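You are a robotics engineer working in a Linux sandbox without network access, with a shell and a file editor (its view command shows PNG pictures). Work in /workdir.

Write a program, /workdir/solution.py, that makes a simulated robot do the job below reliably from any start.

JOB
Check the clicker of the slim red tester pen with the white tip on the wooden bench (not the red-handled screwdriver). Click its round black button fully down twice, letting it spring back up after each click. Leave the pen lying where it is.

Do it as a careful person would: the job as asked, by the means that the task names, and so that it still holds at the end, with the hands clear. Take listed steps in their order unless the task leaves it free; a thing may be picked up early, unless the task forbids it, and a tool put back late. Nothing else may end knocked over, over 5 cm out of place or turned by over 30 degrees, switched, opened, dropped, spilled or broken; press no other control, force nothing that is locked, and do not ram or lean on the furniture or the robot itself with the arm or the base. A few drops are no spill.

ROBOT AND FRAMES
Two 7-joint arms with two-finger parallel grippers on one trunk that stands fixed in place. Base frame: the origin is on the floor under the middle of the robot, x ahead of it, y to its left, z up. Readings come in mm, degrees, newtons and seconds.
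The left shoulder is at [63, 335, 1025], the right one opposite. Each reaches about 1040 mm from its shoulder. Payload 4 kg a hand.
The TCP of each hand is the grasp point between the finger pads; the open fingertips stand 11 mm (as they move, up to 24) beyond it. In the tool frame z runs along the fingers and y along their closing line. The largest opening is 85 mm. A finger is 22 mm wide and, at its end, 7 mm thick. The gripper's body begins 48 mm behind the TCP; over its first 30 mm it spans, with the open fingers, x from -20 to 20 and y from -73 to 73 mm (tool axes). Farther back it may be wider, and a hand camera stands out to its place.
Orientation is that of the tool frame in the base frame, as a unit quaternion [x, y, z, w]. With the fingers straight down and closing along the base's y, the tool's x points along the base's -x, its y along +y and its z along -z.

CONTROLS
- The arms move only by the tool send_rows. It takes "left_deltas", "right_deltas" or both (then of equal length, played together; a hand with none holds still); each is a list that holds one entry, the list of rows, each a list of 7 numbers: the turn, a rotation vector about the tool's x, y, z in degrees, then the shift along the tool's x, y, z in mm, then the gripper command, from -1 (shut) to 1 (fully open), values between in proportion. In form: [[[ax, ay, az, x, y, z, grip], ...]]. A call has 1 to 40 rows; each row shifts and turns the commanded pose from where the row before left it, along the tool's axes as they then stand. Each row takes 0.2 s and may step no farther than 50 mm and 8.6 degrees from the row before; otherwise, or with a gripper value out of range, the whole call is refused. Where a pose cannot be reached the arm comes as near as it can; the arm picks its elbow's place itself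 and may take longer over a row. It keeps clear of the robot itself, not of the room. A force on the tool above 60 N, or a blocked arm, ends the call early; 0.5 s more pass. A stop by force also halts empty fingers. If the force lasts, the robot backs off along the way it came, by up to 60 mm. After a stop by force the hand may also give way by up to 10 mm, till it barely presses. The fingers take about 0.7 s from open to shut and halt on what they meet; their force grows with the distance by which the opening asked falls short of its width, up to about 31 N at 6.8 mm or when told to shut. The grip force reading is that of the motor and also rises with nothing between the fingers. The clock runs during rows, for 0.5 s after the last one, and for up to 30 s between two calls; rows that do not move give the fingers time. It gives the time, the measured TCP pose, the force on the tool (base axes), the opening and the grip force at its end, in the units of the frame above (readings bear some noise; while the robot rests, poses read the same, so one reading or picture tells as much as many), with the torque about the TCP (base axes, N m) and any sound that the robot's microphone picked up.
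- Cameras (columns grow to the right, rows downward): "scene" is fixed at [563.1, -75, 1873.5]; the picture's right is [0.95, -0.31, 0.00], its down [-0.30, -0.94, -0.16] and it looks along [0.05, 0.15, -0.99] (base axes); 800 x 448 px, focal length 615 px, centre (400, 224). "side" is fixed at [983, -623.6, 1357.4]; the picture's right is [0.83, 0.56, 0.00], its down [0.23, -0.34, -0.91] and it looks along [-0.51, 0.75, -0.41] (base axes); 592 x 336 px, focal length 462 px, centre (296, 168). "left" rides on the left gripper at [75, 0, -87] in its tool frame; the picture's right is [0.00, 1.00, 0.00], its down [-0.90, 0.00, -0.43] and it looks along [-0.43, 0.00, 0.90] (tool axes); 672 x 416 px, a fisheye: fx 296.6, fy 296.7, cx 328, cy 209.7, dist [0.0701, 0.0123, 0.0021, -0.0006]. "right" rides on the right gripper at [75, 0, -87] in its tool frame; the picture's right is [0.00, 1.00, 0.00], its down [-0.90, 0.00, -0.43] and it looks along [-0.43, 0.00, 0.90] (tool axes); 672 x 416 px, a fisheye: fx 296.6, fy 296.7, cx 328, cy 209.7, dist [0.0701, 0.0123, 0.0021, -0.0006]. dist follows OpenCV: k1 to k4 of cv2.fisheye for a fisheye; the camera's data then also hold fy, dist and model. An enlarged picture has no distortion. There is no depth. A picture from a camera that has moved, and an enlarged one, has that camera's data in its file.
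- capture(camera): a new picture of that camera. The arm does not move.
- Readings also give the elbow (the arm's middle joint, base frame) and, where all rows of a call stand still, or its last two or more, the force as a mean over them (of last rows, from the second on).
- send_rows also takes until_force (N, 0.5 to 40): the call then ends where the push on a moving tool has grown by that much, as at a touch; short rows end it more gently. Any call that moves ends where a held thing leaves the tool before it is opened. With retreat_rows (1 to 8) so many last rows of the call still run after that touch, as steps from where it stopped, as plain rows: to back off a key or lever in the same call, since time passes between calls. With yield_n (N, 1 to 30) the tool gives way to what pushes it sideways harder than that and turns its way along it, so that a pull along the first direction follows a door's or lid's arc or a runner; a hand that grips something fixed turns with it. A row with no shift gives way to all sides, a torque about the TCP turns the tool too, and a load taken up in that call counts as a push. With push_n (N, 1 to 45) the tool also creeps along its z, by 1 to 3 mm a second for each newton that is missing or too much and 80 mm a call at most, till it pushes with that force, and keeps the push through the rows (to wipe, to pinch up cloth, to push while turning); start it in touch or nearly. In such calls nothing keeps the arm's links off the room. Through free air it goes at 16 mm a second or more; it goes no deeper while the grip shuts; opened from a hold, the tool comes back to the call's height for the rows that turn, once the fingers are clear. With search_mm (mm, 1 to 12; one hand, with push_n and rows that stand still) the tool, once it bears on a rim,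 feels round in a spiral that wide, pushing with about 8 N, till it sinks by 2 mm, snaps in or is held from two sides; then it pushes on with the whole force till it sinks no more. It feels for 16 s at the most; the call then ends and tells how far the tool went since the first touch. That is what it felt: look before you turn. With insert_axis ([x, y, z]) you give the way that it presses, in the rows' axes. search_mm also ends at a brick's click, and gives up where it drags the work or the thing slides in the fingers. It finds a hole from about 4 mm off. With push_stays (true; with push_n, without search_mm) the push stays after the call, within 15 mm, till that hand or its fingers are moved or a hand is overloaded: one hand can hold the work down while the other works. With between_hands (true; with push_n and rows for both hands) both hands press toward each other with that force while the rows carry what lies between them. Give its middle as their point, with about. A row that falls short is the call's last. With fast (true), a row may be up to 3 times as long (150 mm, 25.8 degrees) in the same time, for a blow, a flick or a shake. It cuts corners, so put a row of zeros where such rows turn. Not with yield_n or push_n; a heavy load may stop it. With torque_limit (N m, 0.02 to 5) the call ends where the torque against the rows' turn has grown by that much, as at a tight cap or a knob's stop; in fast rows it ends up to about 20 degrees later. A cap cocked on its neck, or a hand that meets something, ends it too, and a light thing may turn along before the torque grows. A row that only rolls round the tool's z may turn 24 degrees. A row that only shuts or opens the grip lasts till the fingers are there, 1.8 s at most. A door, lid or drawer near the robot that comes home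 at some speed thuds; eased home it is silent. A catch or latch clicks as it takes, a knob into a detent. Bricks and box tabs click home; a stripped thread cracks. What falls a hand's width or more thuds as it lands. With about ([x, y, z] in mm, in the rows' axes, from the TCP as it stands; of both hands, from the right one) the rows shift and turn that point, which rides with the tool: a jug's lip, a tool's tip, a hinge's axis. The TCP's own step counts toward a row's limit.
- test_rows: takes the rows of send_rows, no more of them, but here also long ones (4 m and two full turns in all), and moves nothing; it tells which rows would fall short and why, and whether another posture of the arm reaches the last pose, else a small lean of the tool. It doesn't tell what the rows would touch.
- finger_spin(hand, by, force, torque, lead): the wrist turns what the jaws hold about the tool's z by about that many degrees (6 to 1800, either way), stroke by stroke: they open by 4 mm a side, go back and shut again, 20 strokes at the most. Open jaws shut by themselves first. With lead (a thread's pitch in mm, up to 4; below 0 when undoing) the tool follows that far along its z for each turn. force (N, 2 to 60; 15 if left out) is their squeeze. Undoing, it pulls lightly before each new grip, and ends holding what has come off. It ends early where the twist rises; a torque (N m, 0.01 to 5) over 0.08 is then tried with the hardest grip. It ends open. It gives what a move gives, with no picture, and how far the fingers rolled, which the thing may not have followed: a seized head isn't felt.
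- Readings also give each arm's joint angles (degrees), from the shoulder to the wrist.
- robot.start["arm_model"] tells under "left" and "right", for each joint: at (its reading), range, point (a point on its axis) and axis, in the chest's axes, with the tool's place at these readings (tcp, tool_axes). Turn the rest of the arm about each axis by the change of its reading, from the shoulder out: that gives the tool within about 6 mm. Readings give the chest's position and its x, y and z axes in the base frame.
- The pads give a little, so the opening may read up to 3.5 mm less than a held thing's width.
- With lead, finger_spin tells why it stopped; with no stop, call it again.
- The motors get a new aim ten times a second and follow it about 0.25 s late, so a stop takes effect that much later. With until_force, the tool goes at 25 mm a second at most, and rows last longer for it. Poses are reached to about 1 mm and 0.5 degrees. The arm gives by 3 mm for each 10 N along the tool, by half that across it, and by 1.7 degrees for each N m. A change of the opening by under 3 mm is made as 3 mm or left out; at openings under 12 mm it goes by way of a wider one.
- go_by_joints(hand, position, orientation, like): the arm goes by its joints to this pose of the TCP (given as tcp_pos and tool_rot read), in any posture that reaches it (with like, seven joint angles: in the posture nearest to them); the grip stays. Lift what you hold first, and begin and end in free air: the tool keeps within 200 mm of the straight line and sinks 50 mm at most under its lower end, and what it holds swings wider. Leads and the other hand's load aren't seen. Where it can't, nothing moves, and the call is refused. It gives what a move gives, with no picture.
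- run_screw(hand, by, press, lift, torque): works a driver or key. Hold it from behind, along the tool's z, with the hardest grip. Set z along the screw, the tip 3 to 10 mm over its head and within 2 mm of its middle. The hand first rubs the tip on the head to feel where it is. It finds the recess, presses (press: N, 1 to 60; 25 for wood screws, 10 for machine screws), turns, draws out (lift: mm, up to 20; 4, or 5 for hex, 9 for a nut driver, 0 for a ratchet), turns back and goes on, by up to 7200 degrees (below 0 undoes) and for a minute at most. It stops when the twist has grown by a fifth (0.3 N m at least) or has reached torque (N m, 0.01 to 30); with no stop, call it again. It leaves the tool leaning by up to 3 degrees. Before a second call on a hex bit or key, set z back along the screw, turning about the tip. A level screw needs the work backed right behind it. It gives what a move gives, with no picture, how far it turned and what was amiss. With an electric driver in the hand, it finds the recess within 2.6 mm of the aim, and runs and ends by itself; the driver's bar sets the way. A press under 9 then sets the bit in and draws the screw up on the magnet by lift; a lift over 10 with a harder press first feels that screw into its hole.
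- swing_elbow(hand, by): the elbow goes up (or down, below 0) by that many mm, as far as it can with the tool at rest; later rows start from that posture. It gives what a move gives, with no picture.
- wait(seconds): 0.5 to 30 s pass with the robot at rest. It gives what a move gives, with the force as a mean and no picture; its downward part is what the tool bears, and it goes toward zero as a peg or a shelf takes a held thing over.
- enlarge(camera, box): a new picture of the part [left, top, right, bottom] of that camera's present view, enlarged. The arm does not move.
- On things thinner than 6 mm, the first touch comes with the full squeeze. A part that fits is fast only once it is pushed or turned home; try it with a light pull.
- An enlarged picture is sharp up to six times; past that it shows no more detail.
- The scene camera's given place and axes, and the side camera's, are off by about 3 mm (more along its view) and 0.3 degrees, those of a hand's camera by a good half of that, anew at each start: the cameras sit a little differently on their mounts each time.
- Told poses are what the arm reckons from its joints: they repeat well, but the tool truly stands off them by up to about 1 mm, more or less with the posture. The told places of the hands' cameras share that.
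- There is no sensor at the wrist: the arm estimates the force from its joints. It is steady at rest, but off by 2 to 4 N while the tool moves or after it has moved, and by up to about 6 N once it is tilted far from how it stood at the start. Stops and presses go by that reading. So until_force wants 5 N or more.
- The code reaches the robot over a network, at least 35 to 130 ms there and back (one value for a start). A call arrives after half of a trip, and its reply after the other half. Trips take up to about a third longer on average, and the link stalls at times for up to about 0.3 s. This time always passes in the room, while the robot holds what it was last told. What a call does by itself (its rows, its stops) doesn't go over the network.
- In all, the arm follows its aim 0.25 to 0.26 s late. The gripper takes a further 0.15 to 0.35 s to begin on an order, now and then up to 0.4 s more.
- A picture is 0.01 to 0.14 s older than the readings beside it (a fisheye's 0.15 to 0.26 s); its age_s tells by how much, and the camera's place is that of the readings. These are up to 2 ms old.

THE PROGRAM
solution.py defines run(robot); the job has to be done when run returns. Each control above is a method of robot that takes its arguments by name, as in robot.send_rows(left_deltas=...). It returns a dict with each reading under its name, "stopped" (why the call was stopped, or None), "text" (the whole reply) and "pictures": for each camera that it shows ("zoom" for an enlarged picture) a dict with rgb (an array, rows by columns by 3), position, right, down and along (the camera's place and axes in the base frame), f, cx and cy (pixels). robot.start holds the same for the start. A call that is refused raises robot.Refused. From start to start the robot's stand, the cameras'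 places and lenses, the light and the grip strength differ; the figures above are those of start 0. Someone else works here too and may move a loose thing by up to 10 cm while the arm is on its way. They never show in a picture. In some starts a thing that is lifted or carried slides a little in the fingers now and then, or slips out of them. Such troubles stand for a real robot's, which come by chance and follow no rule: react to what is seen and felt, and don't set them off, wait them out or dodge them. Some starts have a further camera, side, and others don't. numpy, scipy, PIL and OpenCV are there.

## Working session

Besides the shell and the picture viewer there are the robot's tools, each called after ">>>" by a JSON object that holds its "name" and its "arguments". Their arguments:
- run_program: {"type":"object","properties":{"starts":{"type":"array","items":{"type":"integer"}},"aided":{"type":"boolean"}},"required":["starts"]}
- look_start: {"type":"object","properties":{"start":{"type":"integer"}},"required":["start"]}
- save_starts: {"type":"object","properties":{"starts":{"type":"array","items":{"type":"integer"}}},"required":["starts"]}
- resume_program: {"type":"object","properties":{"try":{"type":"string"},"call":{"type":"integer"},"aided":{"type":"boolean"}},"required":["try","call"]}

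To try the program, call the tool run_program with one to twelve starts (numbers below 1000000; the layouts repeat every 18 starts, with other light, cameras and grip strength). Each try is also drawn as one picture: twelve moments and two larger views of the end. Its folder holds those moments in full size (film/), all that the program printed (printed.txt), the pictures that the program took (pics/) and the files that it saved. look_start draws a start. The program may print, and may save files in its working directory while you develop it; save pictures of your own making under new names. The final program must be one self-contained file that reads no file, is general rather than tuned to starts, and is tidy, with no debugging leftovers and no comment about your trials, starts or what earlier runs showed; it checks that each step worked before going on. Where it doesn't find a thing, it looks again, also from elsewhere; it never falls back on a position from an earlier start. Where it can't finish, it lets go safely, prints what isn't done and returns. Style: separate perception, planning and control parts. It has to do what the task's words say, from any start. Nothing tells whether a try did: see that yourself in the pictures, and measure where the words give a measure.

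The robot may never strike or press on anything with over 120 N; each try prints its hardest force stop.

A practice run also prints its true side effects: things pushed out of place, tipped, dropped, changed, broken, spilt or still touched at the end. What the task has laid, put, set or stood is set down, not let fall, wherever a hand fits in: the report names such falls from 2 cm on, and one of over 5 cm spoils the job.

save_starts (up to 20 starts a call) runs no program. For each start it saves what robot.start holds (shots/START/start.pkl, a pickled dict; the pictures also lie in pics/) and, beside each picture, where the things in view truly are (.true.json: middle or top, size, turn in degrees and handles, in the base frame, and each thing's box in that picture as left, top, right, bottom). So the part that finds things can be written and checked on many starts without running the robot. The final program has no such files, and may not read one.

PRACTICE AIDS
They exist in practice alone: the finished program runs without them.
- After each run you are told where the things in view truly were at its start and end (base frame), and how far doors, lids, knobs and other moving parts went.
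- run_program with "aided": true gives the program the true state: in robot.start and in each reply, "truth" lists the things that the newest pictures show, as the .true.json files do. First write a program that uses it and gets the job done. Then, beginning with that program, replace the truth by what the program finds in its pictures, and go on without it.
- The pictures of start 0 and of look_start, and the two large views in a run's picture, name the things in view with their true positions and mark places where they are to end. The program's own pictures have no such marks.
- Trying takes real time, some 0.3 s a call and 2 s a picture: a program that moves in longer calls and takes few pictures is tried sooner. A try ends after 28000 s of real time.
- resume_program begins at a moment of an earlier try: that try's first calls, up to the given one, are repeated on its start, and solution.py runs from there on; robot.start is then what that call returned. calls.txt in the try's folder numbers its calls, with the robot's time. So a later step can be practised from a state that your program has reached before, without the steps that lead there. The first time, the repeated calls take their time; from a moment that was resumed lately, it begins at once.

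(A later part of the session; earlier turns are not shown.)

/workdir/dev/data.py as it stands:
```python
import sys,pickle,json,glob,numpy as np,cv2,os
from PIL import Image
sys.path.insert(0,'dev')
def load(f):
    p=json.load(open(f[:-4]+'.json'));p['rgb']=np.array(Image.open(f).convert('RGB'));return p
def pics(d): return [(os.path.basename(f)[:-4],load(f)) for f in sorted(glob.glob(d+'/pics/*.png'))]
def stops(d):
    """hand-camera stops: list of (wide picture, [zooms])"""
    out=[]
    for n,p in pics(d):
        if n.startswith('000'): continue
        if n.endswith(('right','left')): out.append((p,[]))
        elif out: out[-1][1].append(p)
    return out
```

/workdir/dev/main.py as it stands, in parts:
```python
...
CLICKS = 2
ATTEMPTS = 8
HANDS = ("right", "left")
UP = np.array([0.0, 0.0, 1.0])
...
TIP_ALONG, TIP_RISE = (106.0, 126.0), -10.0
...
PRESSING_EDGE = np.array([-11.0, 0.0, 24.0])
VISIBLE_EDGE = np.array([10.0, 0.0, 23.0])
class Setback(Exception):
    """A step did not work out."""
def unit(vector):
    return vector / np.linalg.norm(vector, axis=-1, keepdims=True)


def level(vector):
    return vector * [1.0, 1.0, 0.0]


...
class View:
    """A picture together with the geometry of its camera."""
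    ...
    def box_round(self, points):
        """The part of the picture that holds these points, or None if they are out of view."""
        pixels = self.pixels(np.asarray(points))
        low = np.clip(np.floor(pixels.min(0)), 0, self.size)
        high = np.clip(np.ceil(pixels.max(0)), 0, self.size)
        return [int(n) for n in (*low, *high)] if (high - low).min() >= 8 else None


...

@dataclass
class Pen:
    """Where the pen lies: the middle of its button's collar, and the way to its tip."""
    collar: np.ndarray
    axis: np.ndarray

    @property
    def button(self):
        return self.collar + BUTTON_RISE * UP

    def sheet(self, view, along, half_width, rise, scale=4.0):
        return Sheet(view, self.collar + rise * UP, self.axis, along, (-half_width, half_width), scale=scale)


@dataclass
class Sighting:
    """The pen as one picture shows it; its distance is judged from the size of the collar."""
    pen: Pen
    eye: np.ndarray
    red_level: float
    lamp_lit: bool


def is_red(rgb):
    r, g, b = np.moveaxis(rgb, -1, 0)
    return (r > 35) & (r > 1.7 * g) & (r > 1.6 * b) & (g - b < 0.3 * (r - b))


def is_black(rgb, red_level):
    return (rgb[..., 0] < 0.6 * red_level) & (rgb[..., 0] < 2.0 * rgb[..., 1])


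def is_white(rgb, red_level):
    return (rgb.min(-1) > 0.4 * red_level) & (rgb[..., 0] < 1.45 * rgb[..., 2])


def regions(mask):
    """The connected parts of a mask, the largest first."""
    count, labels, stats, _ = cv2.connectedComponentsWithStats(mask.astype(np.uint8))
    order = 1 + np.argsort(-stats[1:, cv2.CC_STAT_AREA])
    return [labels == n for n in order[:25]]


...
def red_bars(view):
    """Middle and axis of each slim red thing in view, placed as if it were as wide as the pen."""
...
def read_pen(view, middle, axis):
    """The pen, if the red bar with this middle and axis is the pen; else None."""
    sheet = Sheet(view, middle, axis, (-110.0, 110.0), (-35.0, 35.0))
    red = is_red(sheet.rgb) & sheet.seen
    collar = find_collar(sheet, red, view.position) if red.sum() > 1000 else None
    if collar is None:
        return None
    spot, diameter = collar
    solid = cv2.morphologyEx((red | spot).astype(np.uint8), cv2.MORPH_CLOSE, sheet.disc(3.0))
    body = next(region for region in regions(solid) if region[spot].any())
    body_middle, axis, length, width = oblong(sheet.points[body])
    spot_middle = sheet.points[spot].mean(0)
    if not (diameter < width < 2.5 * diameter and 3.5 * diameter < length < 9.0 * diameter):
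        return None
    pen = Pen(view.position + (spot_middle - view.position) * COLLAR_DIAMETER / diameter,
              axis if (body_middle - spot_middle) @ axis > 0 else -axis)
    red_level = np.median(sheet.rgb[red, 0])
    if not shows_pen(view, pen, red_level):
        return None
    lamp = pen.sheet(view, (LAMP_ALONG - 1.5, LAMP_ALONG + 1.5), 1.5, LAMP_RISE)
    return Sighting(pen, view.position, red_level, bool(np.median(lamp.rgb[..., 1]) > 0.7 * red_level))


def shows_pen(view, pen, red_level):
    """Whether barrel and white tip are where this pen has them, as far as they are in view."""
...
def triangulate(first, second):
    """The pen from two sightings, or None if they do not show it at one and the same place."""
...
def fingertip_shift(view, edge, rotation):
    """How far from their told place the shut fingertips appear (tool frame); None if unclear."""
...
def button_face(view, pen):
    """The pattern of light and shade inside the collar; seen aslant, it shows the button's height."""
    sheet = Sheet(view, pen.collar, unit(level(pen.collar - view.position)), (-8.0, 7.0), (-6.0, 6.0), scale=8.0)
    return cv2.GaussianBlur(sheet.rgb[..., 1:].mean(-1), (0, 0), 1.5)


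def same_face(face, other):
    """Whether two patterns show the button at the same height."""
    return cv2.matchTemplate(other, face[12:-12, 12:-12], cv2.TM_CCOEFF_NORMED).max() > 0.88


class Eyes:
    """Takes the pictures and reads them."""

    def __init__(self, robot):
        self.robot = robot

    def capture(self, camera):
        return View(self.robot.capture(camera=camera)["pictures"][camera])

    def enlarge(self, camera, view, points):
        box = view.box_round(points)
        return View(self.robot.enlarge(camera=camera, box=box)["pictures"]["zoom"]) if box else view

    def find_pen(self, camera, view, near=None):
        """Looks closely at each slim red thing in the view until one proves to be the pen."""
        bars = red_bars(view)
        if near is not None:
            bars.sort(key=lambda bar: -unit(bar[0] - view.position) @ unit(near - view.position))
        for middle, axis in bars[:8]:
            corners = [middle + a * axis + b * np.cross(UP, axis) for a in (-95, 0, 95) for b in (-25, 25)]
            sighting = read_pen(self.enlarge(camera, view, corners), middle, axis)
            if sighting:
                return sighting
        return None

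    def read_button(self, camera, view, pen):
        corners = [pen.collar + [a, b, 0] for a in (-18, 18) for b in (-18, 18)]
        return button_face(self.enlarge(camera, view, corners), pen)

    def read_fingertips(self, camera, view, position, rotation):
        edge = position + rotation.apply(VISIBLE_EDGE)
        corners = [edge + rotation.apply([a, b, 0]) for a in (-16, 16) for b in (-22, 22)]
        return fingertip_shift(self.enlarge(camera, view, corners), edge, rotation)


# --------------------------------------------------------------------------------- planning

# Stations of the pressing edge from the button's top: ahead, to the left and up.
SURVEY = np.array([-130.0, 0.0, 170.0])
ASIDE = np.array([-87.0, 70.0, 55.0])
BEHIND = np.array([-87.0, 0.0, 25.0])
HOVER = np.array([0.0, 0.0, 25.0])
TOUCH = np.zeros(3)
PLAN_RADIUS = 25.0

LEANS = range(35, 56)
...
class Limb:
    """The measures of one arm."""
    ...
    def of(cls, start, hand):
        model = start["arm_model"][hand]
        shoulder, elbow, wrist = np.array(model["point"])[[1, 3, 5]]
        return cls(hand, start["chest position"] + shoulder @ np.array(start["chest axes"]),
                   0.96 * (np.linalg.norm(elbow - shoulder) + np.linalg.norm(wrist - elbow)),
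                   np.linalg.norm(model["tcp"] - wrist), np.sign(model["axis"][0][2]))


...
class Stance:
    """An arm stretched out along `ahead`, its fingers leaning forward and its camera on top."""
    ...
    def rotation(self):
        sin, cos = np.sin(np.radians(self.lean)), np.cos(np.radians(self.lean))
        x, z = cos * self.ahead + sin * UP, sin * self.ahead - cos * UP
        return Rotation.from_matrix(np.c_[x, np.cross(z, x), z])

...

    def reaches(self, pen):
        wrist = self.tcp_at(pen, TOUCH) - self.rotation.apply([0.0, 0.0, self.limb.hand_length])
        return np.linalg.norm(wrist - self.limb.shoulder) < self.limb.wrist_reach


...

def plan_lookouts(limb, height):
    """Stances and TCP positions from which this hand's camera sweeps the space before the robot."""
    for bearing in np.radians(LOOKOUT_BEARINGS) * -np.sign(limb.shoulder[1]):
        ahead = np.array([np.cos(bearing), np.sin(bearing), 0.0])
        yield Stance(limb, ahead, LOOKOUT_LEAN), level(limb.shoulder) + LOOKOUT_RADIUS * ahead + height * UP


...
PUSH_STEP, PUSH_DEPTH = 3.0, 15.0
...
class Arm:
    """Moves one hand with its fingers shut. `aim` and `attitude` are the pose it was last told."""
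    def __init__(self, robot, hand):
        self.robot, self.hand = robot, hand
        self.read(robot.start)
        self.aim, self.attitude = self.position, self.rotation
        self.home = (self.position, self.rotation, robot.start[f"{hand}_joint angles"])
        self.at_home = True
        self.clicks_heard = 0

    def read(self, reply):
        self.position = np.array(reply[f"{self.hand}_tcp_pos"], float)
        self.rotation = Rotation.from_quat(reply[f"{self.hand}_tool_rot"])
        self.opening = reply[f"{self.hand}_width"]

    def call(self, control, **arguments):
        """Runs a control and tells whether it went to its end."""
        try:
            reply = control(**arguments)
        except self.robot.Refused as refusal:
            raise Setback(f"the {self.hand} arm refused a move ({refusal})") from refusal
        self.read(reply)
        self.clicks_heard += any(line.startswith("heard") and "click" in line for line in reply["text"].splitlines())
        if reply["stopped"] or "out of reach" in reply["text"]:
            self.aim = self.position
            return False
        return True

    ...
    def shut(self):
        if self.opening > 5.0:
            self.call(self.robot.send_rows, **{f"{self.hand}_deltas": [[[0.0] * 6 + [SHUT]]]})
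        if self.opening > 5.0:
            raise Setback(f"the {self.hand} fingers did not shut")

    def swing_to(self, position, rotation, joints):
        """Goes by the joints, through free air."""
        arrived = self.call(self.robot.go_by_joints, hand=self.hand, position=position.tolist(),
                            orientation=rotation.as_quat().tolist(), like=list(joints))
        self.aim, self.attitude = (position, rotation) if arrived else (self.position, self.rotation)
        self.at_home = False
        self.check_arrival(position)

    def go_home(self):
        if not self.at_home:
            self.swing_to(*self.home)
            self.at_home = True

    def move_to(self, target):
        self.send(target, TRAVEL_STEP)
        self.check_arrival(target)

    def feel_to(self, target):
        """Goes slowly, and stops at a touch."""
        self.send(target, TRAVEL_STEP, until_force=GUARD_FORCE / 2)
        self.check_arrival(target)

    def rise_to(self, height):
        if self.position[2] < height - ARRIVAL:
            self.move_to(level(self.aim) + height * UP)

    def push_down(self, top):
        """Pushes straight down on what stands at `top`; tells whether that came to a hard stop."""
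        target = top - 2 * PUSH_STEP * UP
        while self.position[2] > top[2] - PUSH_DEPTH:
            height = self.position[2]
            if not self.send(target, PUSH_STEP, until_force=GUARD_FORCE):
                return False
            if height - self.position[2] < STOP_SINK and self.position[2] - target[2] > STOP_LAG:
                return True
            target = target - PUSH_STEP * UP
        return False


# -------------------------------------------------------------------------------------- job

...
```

```bash
cd /workdir && python - <<'EOF'
s=open('dev/main.py').read()

s=s.replace("body = next(region for region in regions(solid) if region[spot].any())","body = max(regions(solid), key=lambda region: region[spot].sum())")

a=s.index('class Eyes');b=s.index('# --------------------------------------------------------------------------------- planning')
s=s[:a]+'''class Eyes:
    """Takes the pictures and reads them."""

    def __init__(self, robot):
        self.robot = robot
        self.fixed_cameras = [camera for camera in ("scene", "side") if camera in robot.start["pictures"]]
        self.fingertip_shifts = {hand: [] for hand in HANDS}

    def capture(self, camera):
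        return View(self.robot.capture(camera=camera)["pictures"][camera])

    def enlarge(self, camera, view, points):
        box = view.box_round(points)
        try:
            return View(self.robot.enlarge(camera=camera, box=box)["pictures"]["zoom"]) if box else view
        except self.robot.Refused:
            return view

    def find_pen(self, camera, view, near=None):
        """Looks closely at each slim red thing in the view until one proves to be the pen."""
        bars = red_bars(view)
        if near is not None:
            bars.sort(key=lambda bar: -unit(bar[0] - view.position) @ unit(near - view.position))
        for middle, axis in bars[:8]:
            corners = [middle + a * axis + b * np.cross(UP, axis) for a in (-95, 0, 95) for b in (-25, 25)]
            sighting = read_pen(self.enlarge(camera, view, corners), middle, axis)
            if sighting:
                return sighting
        return None

    def read_button(self, camera, view, pen):
        corners = [pen.collar + [a, b, 0] for a in (-18, 18) for b in (-18, 18)]
        return button_face(self.enlarge(camera, view, corners), pen)

    def study_fingertips(self, hand, view, position, rotation):
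        """Notes where the hand's camera shows its fingertips, until three pictures have told."""
        if len(self.fingertip_shifts[hand]) < 3:
            edge = position + rotation.apply(VISIBLE_EDGE)
            corners = [edge + rotation.apply([a, b, 0]) for a in (-16, 16) for b in (-22, 22)]
            shift = fingertip_shift(self.enlarge(hand, view, corners), edge, rotation)
            if shift is not None:
                self.fingertip_shifts[hand].append(shift)

    def camera_error(self, hand):
        """By how much the hand's camera misplaces things near the fingertips (tool frame)."""
        return np.median(self.fingertip_shifts[hand] or [np.zeros(3)], axis=0)


'''+s[b:]

s=s.replace("PLAN_RADIUS = 25.0","PLAN_RADIUS = 20.0").replace("0.96 * (np.linalg","0.95 * (np.linalg")
a=s.index('    def reaches(self');b=s.index('def plan_lookouts')
s=s[:a]+'''    def shortfall(self, pen):
        """By how much the wrist would have to go beyond its easy reach."""
        wrist = self.tcp_at(pen, HOVER) - self.rotation.apply([0.0, 0.0, self.limb.hand_length])
        return max(0.0, np.linalg.norm(wrist - self.limb.shoulder) - self.limb.wrist_reach)


def plan_stance(limbs, pen, faults):
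    """The most upright stance in line with the pen; a hand that failed twice lets the other try."""
    stances = [Stance(limb, unit(level(pen.button - limb.shoulder)), lean) for limb in limbs for lean in LEANS]
    return min(stances, key=lambda s: (s.shortfall(pen), faults[s.limb.hand] // 2,
                                       s.lean - 10.0 * s.ahead @ pen.axis))


'''+s[b:]

s=s.replace('''        self.at_home = True
        self.clicks_heard = 0
''','''        self.at_home = True
        self.heard_click = False
''')
s=s.replace('''        self.clicks_heard += any(line.startswith("heard") and "click" in line for line in reply["text"].splitlines())
''','''        self.heard_click |= any("heard" in line and "click" in line for line in reply["text"].splitlines())
''')
s=s.replace('''        target = top - 2 * PUSH_STEP * UP
''','''        self.heard_click = False
        target = top - 2 * PUSH_STEP * UP
''')

a=s.index('# -------------------------------------------------------------------------------------- job')
s=s[:a]+'''@dataclass
class Inspection:
    """The pen as measured from close by."""
    pen: Pen
    face: np.ndarray
    red_level: float
    lamp_lit: bool


@dataclass
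class Press:
    """What was seen before a press, and what was heard and felt during it."""
    before: Inspection
    heard: bool = False
    bottomed: bool = False


class Visit:
    """One hand's work at the place where the pen was last seen."""

    def __init__(self, eyes, arm, stance, pen, mirrored):
        self.eyes, self.arm, self.stance = eyes, arm, stance
        self.planned = self.pen = pen
        self.aside = ASIDE * [1.0, -1.0 if mirrored else 1.0, 1.0]
        self.survey = self.tcp_at(SURVEY)
        self.arrived = False

    def tcp_at(self, station):
        return self.stance.tcp_at(self.pen, station) - self.stance.rotation.apply(self.eyes.camera_error(self.arm.hand))

    def arrive(self):
        self.arm.shut()
        self.arm.swing_to(self.survey, self.stance.rotation, self.stance.joints)
        self.arrived = True
        self.look()

    def look(self):
        view = self.eyes.capture(self.arm.hand)
        sighting = self.eyes.find_pen(self.arm.hand, view, near=self.pen.collar)
        if sighting is None:
            raise Setback("the hand's camera does not show the pen")
        if np.linalg.norm(level(sighting.pen.collar - self.planned.collar)) > PLAN_RADIUS:
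            raise Setback("the pen is not where it was seen")
        self.pen = sighting.pen
        self.eyes.study_fingertips(self.arm.hand, view, self.arm.position, self.arm.rotation)
        return view, sighting

    def inspect(self):
        """Measures the pen from two places, and reads its button and its lamp."""
        self.arm.move_to(self.tcp_at(self.aside))
        _, first = self.look()
        self.arm.feel_to(self.tcp_at(BEHIND))
        view, second = self.look()
        pen = triangulate(first, second)
        if pen is None:
            raise Setback("two looks at the pen disagree")
        self.pen = pen
        return Inspection(pen, self.eyes.read_button(self.arm.hand, view, pen), second.red_level, second.lamp_lit)

    def take_aim(self, inspection):
        self.arm.feel_to(self.tcp_at(HOVER))
        if not shows_pen(self.eyes.capture(self.arm.hand), inspection.pen, inspection.red_level):
            raise Setback("the pen is no longer under the fingers")

    def press(self):
        """Pushes the button down and lets it go; tells whether a click was heard and a stop felt."""
        bottomed = self.arm.push_down(self.tcp_at(TOUCH))
        self.arm.rise_to(self.tcp_at(HOVER)[2])
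        return self.arm.heard_click, bottomed

    def leave(self):
        if self.arrived:
            self.arm.rise_to(self.tcp_at(HOVER)[2])
            self.arm.move_to(self.survey)


class Job:
    """Makes the clicks and keeps count of them through all setbacks."""

    def __init__(self, robot):
        self.eyes = Eyes(robot)
        self.limbs = [Limb.of(robot.start, hand) for hand in HANDS]
        self.arms = {hand: Arm(robot, hand) for hand in HANDS}
        self.faults = Counter()
        self.unchecked_press = None
        self.clicks = []

    def cameras(self):
        """Offers one camera after another, and moves the hands so as to give each a new view."""
        for arm in self.arms.values():
            if not arm.at_home:
                yield arm.hand
                arm.go_home()
        yield from self.eyes.fixed_cameras
        height = max(arm.position[2] for arm in self.arms.values())
        for limb in self.limbs:
            arm = self.arms[limb.hand]
            arm.shut()
            for stance, position in plan_lookouts(limb, height):
                arm.swing_to(position, stance.rotation, stance.joints)
                yield arm.hand
            arm.go_home()
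        yield from self.eyes.fixed_cameras

    def search(self):
        for camera in self.cameras():
            sighting = self.eyes.find_pen(camera, self.eyes.capture(camera))
            if sighting:
                return sighting.pen
        raise Setback("the pen was not found")

    def plan_visit(self):
        pen = self.search()
        stance = plan_stance(self.limbs, pen, self.faults)
        hand = stance.limb.hand
        for arm in self.arms.values():
            if arm.hand != hand:
                arm.go_home()
        return Visit(self.eyes, self.arms[hand], stance, pen, mirrored=self.faults[hand] % 2)

    def check_press(self, after):
        """A press counts if it was heard or has switched the lamp, and the button is up again."""
        press = self.unchecked_press
        if not same_face(press.before.face, after.face):
            raise Setback("the button was not seen to spring back up")
        self.unchecked_press = None
        if not press.heard and after.lamp_lit == press.before.lamp_lit:
            raise Setback("a press did not click the button")
        self.clicks.append(press)

    def make_clicks(self, visit):
        while True:
            inspection = visit.inspect()
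            if self.unchecked_press:
                self.check_press(inspection)
            if len(self.clicks) == CLICKS:
                return
            visit.take_aim(inspection)
            press = self.unchecked_press = Press(inspection)
            press.heard, press.bottomed = visit.press()

    def work(self):
        for attempt in range(1, ATTEMPTS + 1):
            visit = self.plan_visit()
            try:
                visit.arrive()
                self.make_clicks(visit)
                break
            except Setback as setback:
                if attempt == ATTEMPTS:
                    raise
                print(f"Looking again: {setback}.")
                self.faults[visit.arm.hand] += 1
            finally:
                visit.leave()
        if not all(press.bottomed for press in self.clicks):
            raise Setback("the button was not felt to go fully down each time")


def run(robot):
    job = Job(robot)
    try:
        job.work()
    except Setback as setback:
        print(f"Not done: {setback}. {len(job.clicks)} of {CLICKS} clicks are confirmed.")
    else:
        print(f"Done: the button went fully down and sprang back up {CLICKS} times.")
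'''
open('dev/main.py','w').write(s)
EOF
cat > dev/trace.py <<'EOF'

# ---- dev tracing
_run=run
def run(robot):
    np.set_printoptions(suppress=True,precision=1,linewidth=200)
    T={'now':[], 'pen0':None,'B':None}
    def see(r):
        for t in r.get('truth') or []:
            if t['name']=='volt stick button': T['B']=np.array(t['handles'][0]);T['n']=t.get('now')
            if t['name']=='volt stick': T['pen']=t
    see(robot.start)
    _call=Arm.call
    def call(self,control,**a):
        ok=_call(self,lambda **k:(lambda r:(see(r),T.__setitem__('r',r),r)[2])(control(**k)),**a)
        if T.get('push') is not None:
            r=T['r'];T['push'].append(f"[z{self.position[2]-T['top'][2]:.1f} lag{self.position[2]-self.aim[2]:.1f} F{r[self.hand+'_contact_force'][2]:.0f} b{T.get('n')}{' click' if 'heard' in r['text'] else ''}]")
        if not ok: print('  CALL not ok:',T['r']['stopped'],[l for l in T['r']['text'].splitlines() if 'reach' in l])
        return ok
    Arm.call=call
    _cap=Eyes.capture
    def cap(self,camera):
        r=self.robot.capture(camera=camera);see(r);return View(r['pictures'][camera])
    Eyes.capture=cap
    _push=Arm.push_down
    def push(self,top):
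        T['push']=[];T['top']=top
        e=self.position+self.rotation.apply(PRESSING_EDGE);h=unit(level(self.rotation.apply([0,0,1.])));M=np.array([h,np.cross(UP,h),UP])
        err=T['B'] is not None and M@(e-T['B']-25*UP)
        b=_push(self,top);print(' push',self.hand,'aim',err,b,*T['push'],'slip',M[:2]@(self.position-top));T['push']=None;return b
    Arm.push_down=push
    _same=same_face
    def same(a,b):
        print('  face %.2f'%cv2.matchTemplate(b,a[12:-12,12:-12],cv2.TM_CCOEFF_NORMED).max(),end='');return _same(a,b)
    globals()['same_face']=same
    _insp=Visit.inspect
    def insp(self):
        i=_insp(self);print('  inspect lean',self.stance.lean,'lamp',i.lamp_lit,'btn',T['B'],T.get('n'),'nshift',len(self.eyes.fingertip_shifts[self.arm.hand]));return i
    Visit.inspect=insp
    if 'inject' in globals(): inject(robot,T)
    _run(robot)
    print('clock',T['r']['clock'])
EOF
cat dev/main.py dev/trace.py > solution.py && python -c "import ast;ast.parse(open('solution.py').read())" && python - <<'EOF'
import sys;sys.path.insert(0,'dev')
from data import *
from main import *
# hover check on the stored hover pictures, true and displaced pens
for i in range(1,13):
    d=f'runs/009_start{i}';st=stops(d)
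    def best(wide,zooms):
        for b in red_bars(View(wide)):
            g=read_pen(View(zooms[0]),*b)
            if g: return g
    a,b=best(*st[1]),best(*st[2]);p=triangulate(a,b);v=View(st[3][0]);n=np.cross(UP,p.axis)
    print(i,shows_pen(v,p,b.red_level),[[int(shows_pen(v,Pen(p.collar+k*d,p.axis),b.red_level)) for k in(-40,-30,-20,-10,-5,5,10,20,30,40)] for d in(p.axis,n)], p.sheet(v,TIP_ALONG,7.,TIP_RISE).seen.mean())
EOF
```

```text
1 True [[1, 0, 0, 1, 1, 1, 1, 0, 0, 0], [0, 0, 0, 1, 1, 1, 0, 0, 0, 0]] 1.0
2 True [[0, 0, 0, 1, 1, 1, 1, 0, 0, 0], [0, 0, 0, 1, 1, 1, 0, 0, 0, 0]] 1.0
3 True [[1, 0, 0, 1, 1, 1, 1, 0, 0, 0], [0, 0, 0, 1, 1, 1, 1, 0, 0, 0]] 1.0
4 True [[0, 0, 0, 1, 1, 1, 1, 0, 0, 0], [0, 0, 0, 1, 1, 1, 0, 0, 0, 0]] 1.0
5 True [[0, 0, 0, 1, 1, 1, 1, 0, 0, 0], [0, 0, 0, 1, 1, 1, 0, 0, 0, 0]] 1.0
6 True [[0, 0, 0, 1, 1, 1, 1, 0, 0, 0], [0, 0, 0, 0, 1, 1, 0, 0, 0, 0]] 1.0
7 True [[0, 0, 0, 1, 1, 1, 1, 0, 0, 0], [0, 0, 0, 0, 1, 1, 0, 0, 0, 0]] 1.0
8 True [[0, 0, 0, 1, 1, 1, 1, 0, 0, 0], [0, 0, 0, 1, 1, 1, 0, 0, 0, 0]] 1.0
9 True [[1, 0, 0, 1, 1, 1, 1, 0, 0, 0], [0, 0, 0, 1, 1, 1, 0, 0, 0, 0]] 1.0
10 True [[0, 0, 0, 1, 1, 1, 1, 0, 0, 0], [0, 0, 0, 0, 1, 1, 0, 0, 0, 0]] 1.0
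11 True [[0, 0, 0, 1, 1, 1, 1, 0, 0, 0], [0, 0, 0, 1, 1, 1, 0, 0, 0, 0]] 1.0
12 True [[0, 0, 0, 1, 1, 1, 1, 0, 0, 0], [0, 0, 0, 0, 1, 1, 0, 0, 0, 0]] 1.0
```

>>> {"name": "run_program", "arguments": {"starts": [0,1,2], "aided": true}}

```text
start 0: the program ran to its end; ended at 56 s after 49 calls; force stops 0; side effects: none; picture: runs/010_start0/film.png
truly, at the start (base frame, mm): volt stick button middle [851.0, -30.0, 906.0], slid to -0.0 (shut 0.0, open 4.0); pipe bender lever middle [346.0, 338.0, 935.0], turned to 0.0 degrees (shut 0.0, open 100.0); green pipe rag middle [608.0, 283.0, 882.0], its own corners [[471.0, 301.0, 881.0], [592.0, 146.0, 881.0], [736.0, 277.0, 881.0], [634.0, 411.0, 881.0]], 96% lying open
truly, at the end (base frame, mm): volt stick button middle [851.0, -30.0, 906.0], slid to -0.0 (shut 0.0, open 4.0); socket tester middle [757.0, 92.0, 886.0], turned -45.0 degrees; volt stick middle [895.0, 0.0, 890.0], turned 35.0 degrees; pipe bender lever middle [346.0, 338.0, 935.0], turned to 0.0 degrees (shut 0.0, open 100.0); cable detector button middle [976.0, -116.0, 917.0], slid to -0.0 (shut 0.0, open 4.0); cable detector middle [990.0, -99.0, 895.0], turned -40.0 degrees; lever connector middle [932.0, 206.0, 889.0], turned -47.0 degrees; green pipe rag middle [608.0, 283.0, 882.0], its own corners [[471.0, 301.0, 881.0], [592.0, 146.0, 881.0], [736.0, 277.0, 881.0], [634.0, 411.0, 881.0]], 96% lying open; lever connector middle [914.0, 227.0, 889.0], turned -41.0 degrees; lever connector middle [869.0, 261.0, 889.0], turned -51.0 degrees; lever connector middle [895.0, 249.0, 889.0], turned -36.0 degrees; single steel back box middle [1054.0, 134.0, 897.0], turned -35.0 degrees
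truly, parts that move: volt stick button slides from 0 (shut) to 4 (open) mm: -0 at the start, -0 to 4 on the way, -0 at the end; pipe bender lever turns from 0 (shut) to 100 (open) degrees: 0 at the start, 0 to 0 on the way, 0 at the end; cable detector button slides from 0 (shut) to 4 (open) mm: -0 at the start, -0 to -0 on the way, -0 at the end
  inspect lean 35 lamp False btn [851. -30. 909.] -0.0 nshift 3
 push right aim [ 0.6 -0.9  4.3] True [z-5.2 lag0.8 F3 b1.0] [z-7.7 lag1.3 F4 b3.4 click] [z-8.4 lag3.6 F7 b4.0] [z-8.6 lag6.4 F9 b4.0] [z-8.7 lag9.3 F11 b4.0] slip [0.3 0.3]
  inspect lean 35 lamp True btn [851. -30. 909.] -0.0 nshift 3
  face 1.00 push right aim [ 0.  -0.6  5.5] True [z-5.5 lag0.5 F3 b0.0] [z-7.8 lag1.2 F4 b2.2] [z-9.7 lag2.3 F7 b4.0 click] [z-9.8 lag5.2 F9 b4.0] [z-9.9 lag8.1 F11 b4.0] slip [0.9 0.6]
  inspect lean 35 lamp False btn [851. -30. 909.] -0.0 nshift 3
  face 0.99Done: the button went fully down and sprang back up 2 times.
clock 56.2

start 1: the program ran to its end; ended at 56 s after 43 calls; force stops 0; side effects: none; picture: runs/010_start1/film.png
truly, at the start (base frame, mm): volt stick button middle [816.0, -65.0, 906.0], slid to -0.0 (shut 0.0, open 4.0); pipe bender lever middle [311.0, 302.0, 935.0], turned to 0.0 degrees (shut 0.0, open 100.0); green pipe rag middle [573.0, 248.0, 882.0], its own corners [[436.0, 265.0, 881.0], [557.0, 111.0, 881.0], [700.0, 242.0, 881.0], [599.0, 376.0, 881.0]], 96% lying open; socket tester middle [721.0, 57.0, 886.0], turned -45.0 degrees
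truly, at the end (base frame, mm): volt stick button middle [815.0, -66.0, 906.0], slid to -0.0 (shut 0.0, open 4.0); pipe bender lever middle [311.0, 302.0, 935.0], turned to 0.0 degrees (shut 0.0, open 100.0); socket tester middle [721.0, 57.0, 886.0], turned -45.0 degrees; volt stick middle [859.0, -35.0, 890.0], turned 35.0 degrees; green pipe rag middle [573.0, 248.0, 882.0], its own corners [[436.0, 265.0, 881.0], [557.0, 111.0, 881.0], [700.0, 242.0, 881.0], [599.0, 376.0, 881.0]], 96% lying open; cable detector button middle [940.0, -151.0, 917.0], slid to -0.0 (shut 0.0, open 4.0); cable detector middle [955.0, -134.0, 895.0], turned -40.0 degrees; lever connector middle [897.0, 171.0, 889.0], turned -47.0 degrees; lever connector middle [879.0, 192.0, 889.0], turned -41.0 degrees; lever connector middle [833.0, 226.0, 889.0], turned -51.0 degrees; lever connector middle [860.0, 214.0, 889.0], turned -36.0 degrees; single steel back box middle [1018.0, 99.0, 897.0], turned -35.0 degrees; lever connector middle [905.0, 222.0, 889.0], turned -46.0 degrees; lever connector middle [928.0, 206.0, 889.0], turned -41.0 degrees; grey parts tray middle [898.0, 234.0, 900.0], turned -44.0 degrees; red screwdriver middle [1082.0, -247.0, 894.0], turned 50.0 degrees
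truly, parts that move: volt stick button slides from 0 (shut) to 4 (open) mm: -0 at the start, -0 to 4 on the way, -0 at the end; pipe bender lever turns from 0 (shut) to 100 (open) degrees: 0 at the start, 0 to 0 on the way, 0 at the end; cable detector button slides from 0 (shut) to 4 (open) mm: -0 at the start, -0 to -0 on the way, -0 at the end
  inspect lean 35 lamp False btn [816. -65. 909.] -0.0 nshift 3
 push right aim [ 0.2  0.1 -0.7] True [z-3.4 lag2.6 F1 b4.0 click] [z-3.5 lag5.5 F4 b4.0] [z-3.6 lag8.4 F6 b4.0] slip [ 1.2 -0.2]
  inspect lean 35 lamp True btn [816. -65. 909.] -0.0 nshift 3
  face 0.99 push right aim [-0.4 -0.5 -0.3] True [z-3.4 lag2.6 F4 b4.0 click] [z-3.5 lag5.5 F6 b4.0] [z-3.7 lag8.3 F9 b4.0] slip [ 1.  -0.1]
  inspect lean 35 lamp False btn [815. -66. 909.] -0.0 nshift 3
  face 1.00Done: the button went fully down and sprang back up 2 times.
clock 55.6

start 2: the program ran to its end; ended at 55 s after 44 calls; force stops 0; side effects: none; picture: runs/010_start2/film.png
truly, at the start (base frame, mm): volt stick button middle [816.0, 5.0, 906.0], slid to -0.0 (shut 0.0, open 4.0); pipe bender lever middle [311.0, 373.0, 935.0], turned to 0.0 degrees (shut 0.0, open 100.0); green pipe rag middle [573.0, 318.0, 882.0], its own corners [[436.0, 336.0, 881.0], [557.0, 181.0, 881.0], [700.0, 313.0, 881.0], [599.0, 446.0, 881.0]], 96% lying open; socket tester middle [721.0, 127.0, 886.0], turned -45.0 degrees
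truly, at the end (base frame, mm): volt stick button middle [815.0, 6.0, 906.0], slid to -0.0 (shut 0.0, open 4.0); pipe bender lever middle [311.0, 373.0, 935.0], turned to 0.0 degrees (shut 0.0, open 100.0); volt stick middle [859.0, 37.0, 890.0], turned 35.0 degrees; socket tester middle [721.0, 127.0, 886.0], turned -45.0 degrees; green pipe rag middle [573.0, 318.0, 882.0], its own corners [[436.0, 336.0, 881.0], [557.0, 181.0, 881.0], [700.0, 313.0, 881.0], [599.0, 446.0, 881.0]], 96% lying open; cable detector button middle [940.0, -80.0, 917.0], slid to -0.0 (shut 0.0, open 4.0); cable detector middle [955.0, -63.0, 895.0], turned -40.0 degrees; lever connector middle [897.0, 241.0, 889.0], turned -47.0 degrees; lever connector middle [879.0, 263.0, 889.0], turned -41.0 degrees; lever connector middle [833.0, 297.0, 889.0], turned -51.0 degrees; lever connector middle [860.0, 285.0, 889.0], turned -36.0 degrees; red screwdriver middle [1082.0, -177.0, 894.0], turned 50.0 degrees; single steel back box middle [1018.0, 170.0, 897.0], turned -35.0 degrees
truly, parts that move: volt stick button slides from 0 (shut) to 4 (open) mm: -0 at the start, -0 to 4 on the way, -0 at the end; pipe bender lever turns from 0 (shut) to 100 (open) degrees: 0 at the start, 0 to 0 on the way, 0 at the end; cable detector button slides from 0 (shut) to 4 (open) mm: -0 at the start, -0 to -0 on the way, -0 at the end
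  inspect lean 35 lamp False btn [816.   5. 909.] -0.0 nshift 3
 push right aim [ 0.9 -0.2 -3.2] True [z-1.0 lag5.0 F5 b4.0 click] [z-1.1 lag7.9 F8 b4.0] [z-1.2 lag10.8 F10 b4.0] slip [1.3 0. ]
  inspect lean 35 lamp True btn [815.   6. 909.] -0.0 nshift 3
  face 1.00 push right aim [ 1.  -0.4 -1. ] True [z-2.5 lag3.5 F3 b4.0 click] [z-2.5 lag6.5 F6 b4.0] [z-2.7 lag9.3 F8 b4.0] slip [ 1.6 -0.1]
  inspect lean 35 lamp False btn [815.   6. 909.] -0.0 nshift 3
  face 0.99Done: the button went fully down and sprang back up 2 times.
clock 54.7
```

View /workdir/runs/010_start0/film.png

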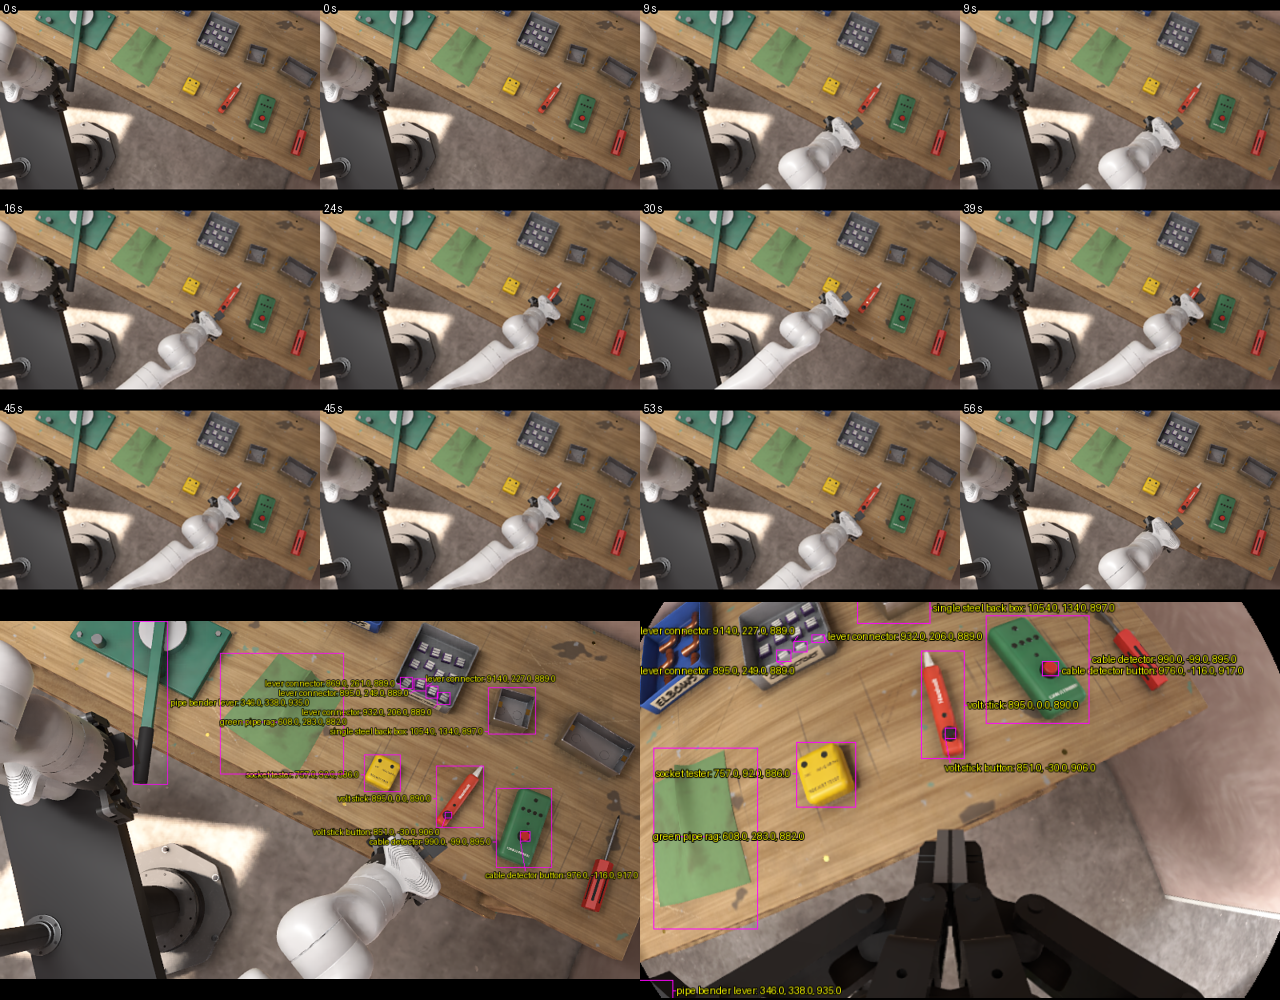

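```bash
cd /workdir && cat > dev/inject_move.py <<'EOF'

# ---- dev: relocate the pen with the robot itself, then run with a stale first estimate
def rows_to(p0,R0,p1,R1,grip,step=20,turn=5):
    rv=(R0.inv()*R1).as_rotvec(degrees=True)
    n=int(max(1,np.ceil(np.linalg.norm(p1-p0)/step),np.ceil(np.linalg.norm(rv)/turn)))
    rows=[];Rk=R0
    for k in range(n):
        rows.append([*map(float,rv/n),*map(float,Rk.inv().apply((p1-p0)/n)),grip]);Rk=Rk*Rotation.from_rotvec(rv/n,degrees=True)
    return rows
def inject(robot,T):
    s=robot.start
    key=int(round(s['left_tcp_pos'][0]*10))
    al,ac,yaw=SCEN[KEYS.index(key)%len(SCEN)] if key in KEYS else SCEN[key%len(SCEN)]
    B=T['B'].copy();ax=np.array([np.cos(np.radians(35)),np.sin(np.radians(35)),0]);n=np.cross(UP,ax)
    st=Stance(Limb.of(s,'right'),ax,50.);R0=st.rotation
    g=level(B)+15*ax+908*UP
    robot.send_rows(right_deltas=[[[0,0,0,0,0,0,0.1]]])
    p=g+100*UP-80*ax
    robot.go_by_joints(hand='right',position=p.tolist(),orientation=R0.as_quat().tolist(),like=st.joints)
    R1=Rotation.from_rotvec([0,0,yaw],degrees=True)*R0;g1=g+al*ax+ac*n;R=R0
    for q,Rq,gr in[(g+35*UP,R0,.1),(g,R0,.1),(g,R0,-1),(g+25*UP,R0,-1),(g1+25*UP,R1,-1),(g1,R1,-1),(g1,R1,.0),(g1+50*UP,R1,.0),(g+140*UP-130*ax,R0,1)]:
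        r=robot.send_rows(right_deltas=[rows_to(p,R,q,Rq,gr)]);p,R=q,Rq
        if r['stopped'] or 'out of reach' in r['text']: print('reloc',r['stopped'],'out of reach' in r['text'])
    robot.go_by_joints(hand='right',position=s['right_tcp_pos'],orientation=s['right_tool_rot'],like=s['right_joint angles'])
    print('scenario',al,ac,yaw)
    _search=Job.search;first=[1]
    def search(self):
        if first: first.pop();return Pen(B-7*UP,ax)
        return _search(self)
    Job.search=search
SCEN=[(85,0,0),(60,60,25),(0,75,-30),(0,-55,20),(-50,40,30),(70,-30,-20)]
EOF
python - <<'EOF' >> dev/inject_move.py
import pickle
print('KEYS=',[int(round(pickle.load(open(f'/workdir/shots/{n}/start.pkl','rb'))['left_tcp_pos'][0]*10)) for n in range(18,30)])
EOF
tail -1 dev/inject_move.py; cat dev/main.py dev/trace.py dev/inject_move.py > solution.py
```

```text
KEYS= [3451, 3665, 4278, 4145, 3627, 4081, 4316, 4311, 4075, 4416, 3438, 4352]
```

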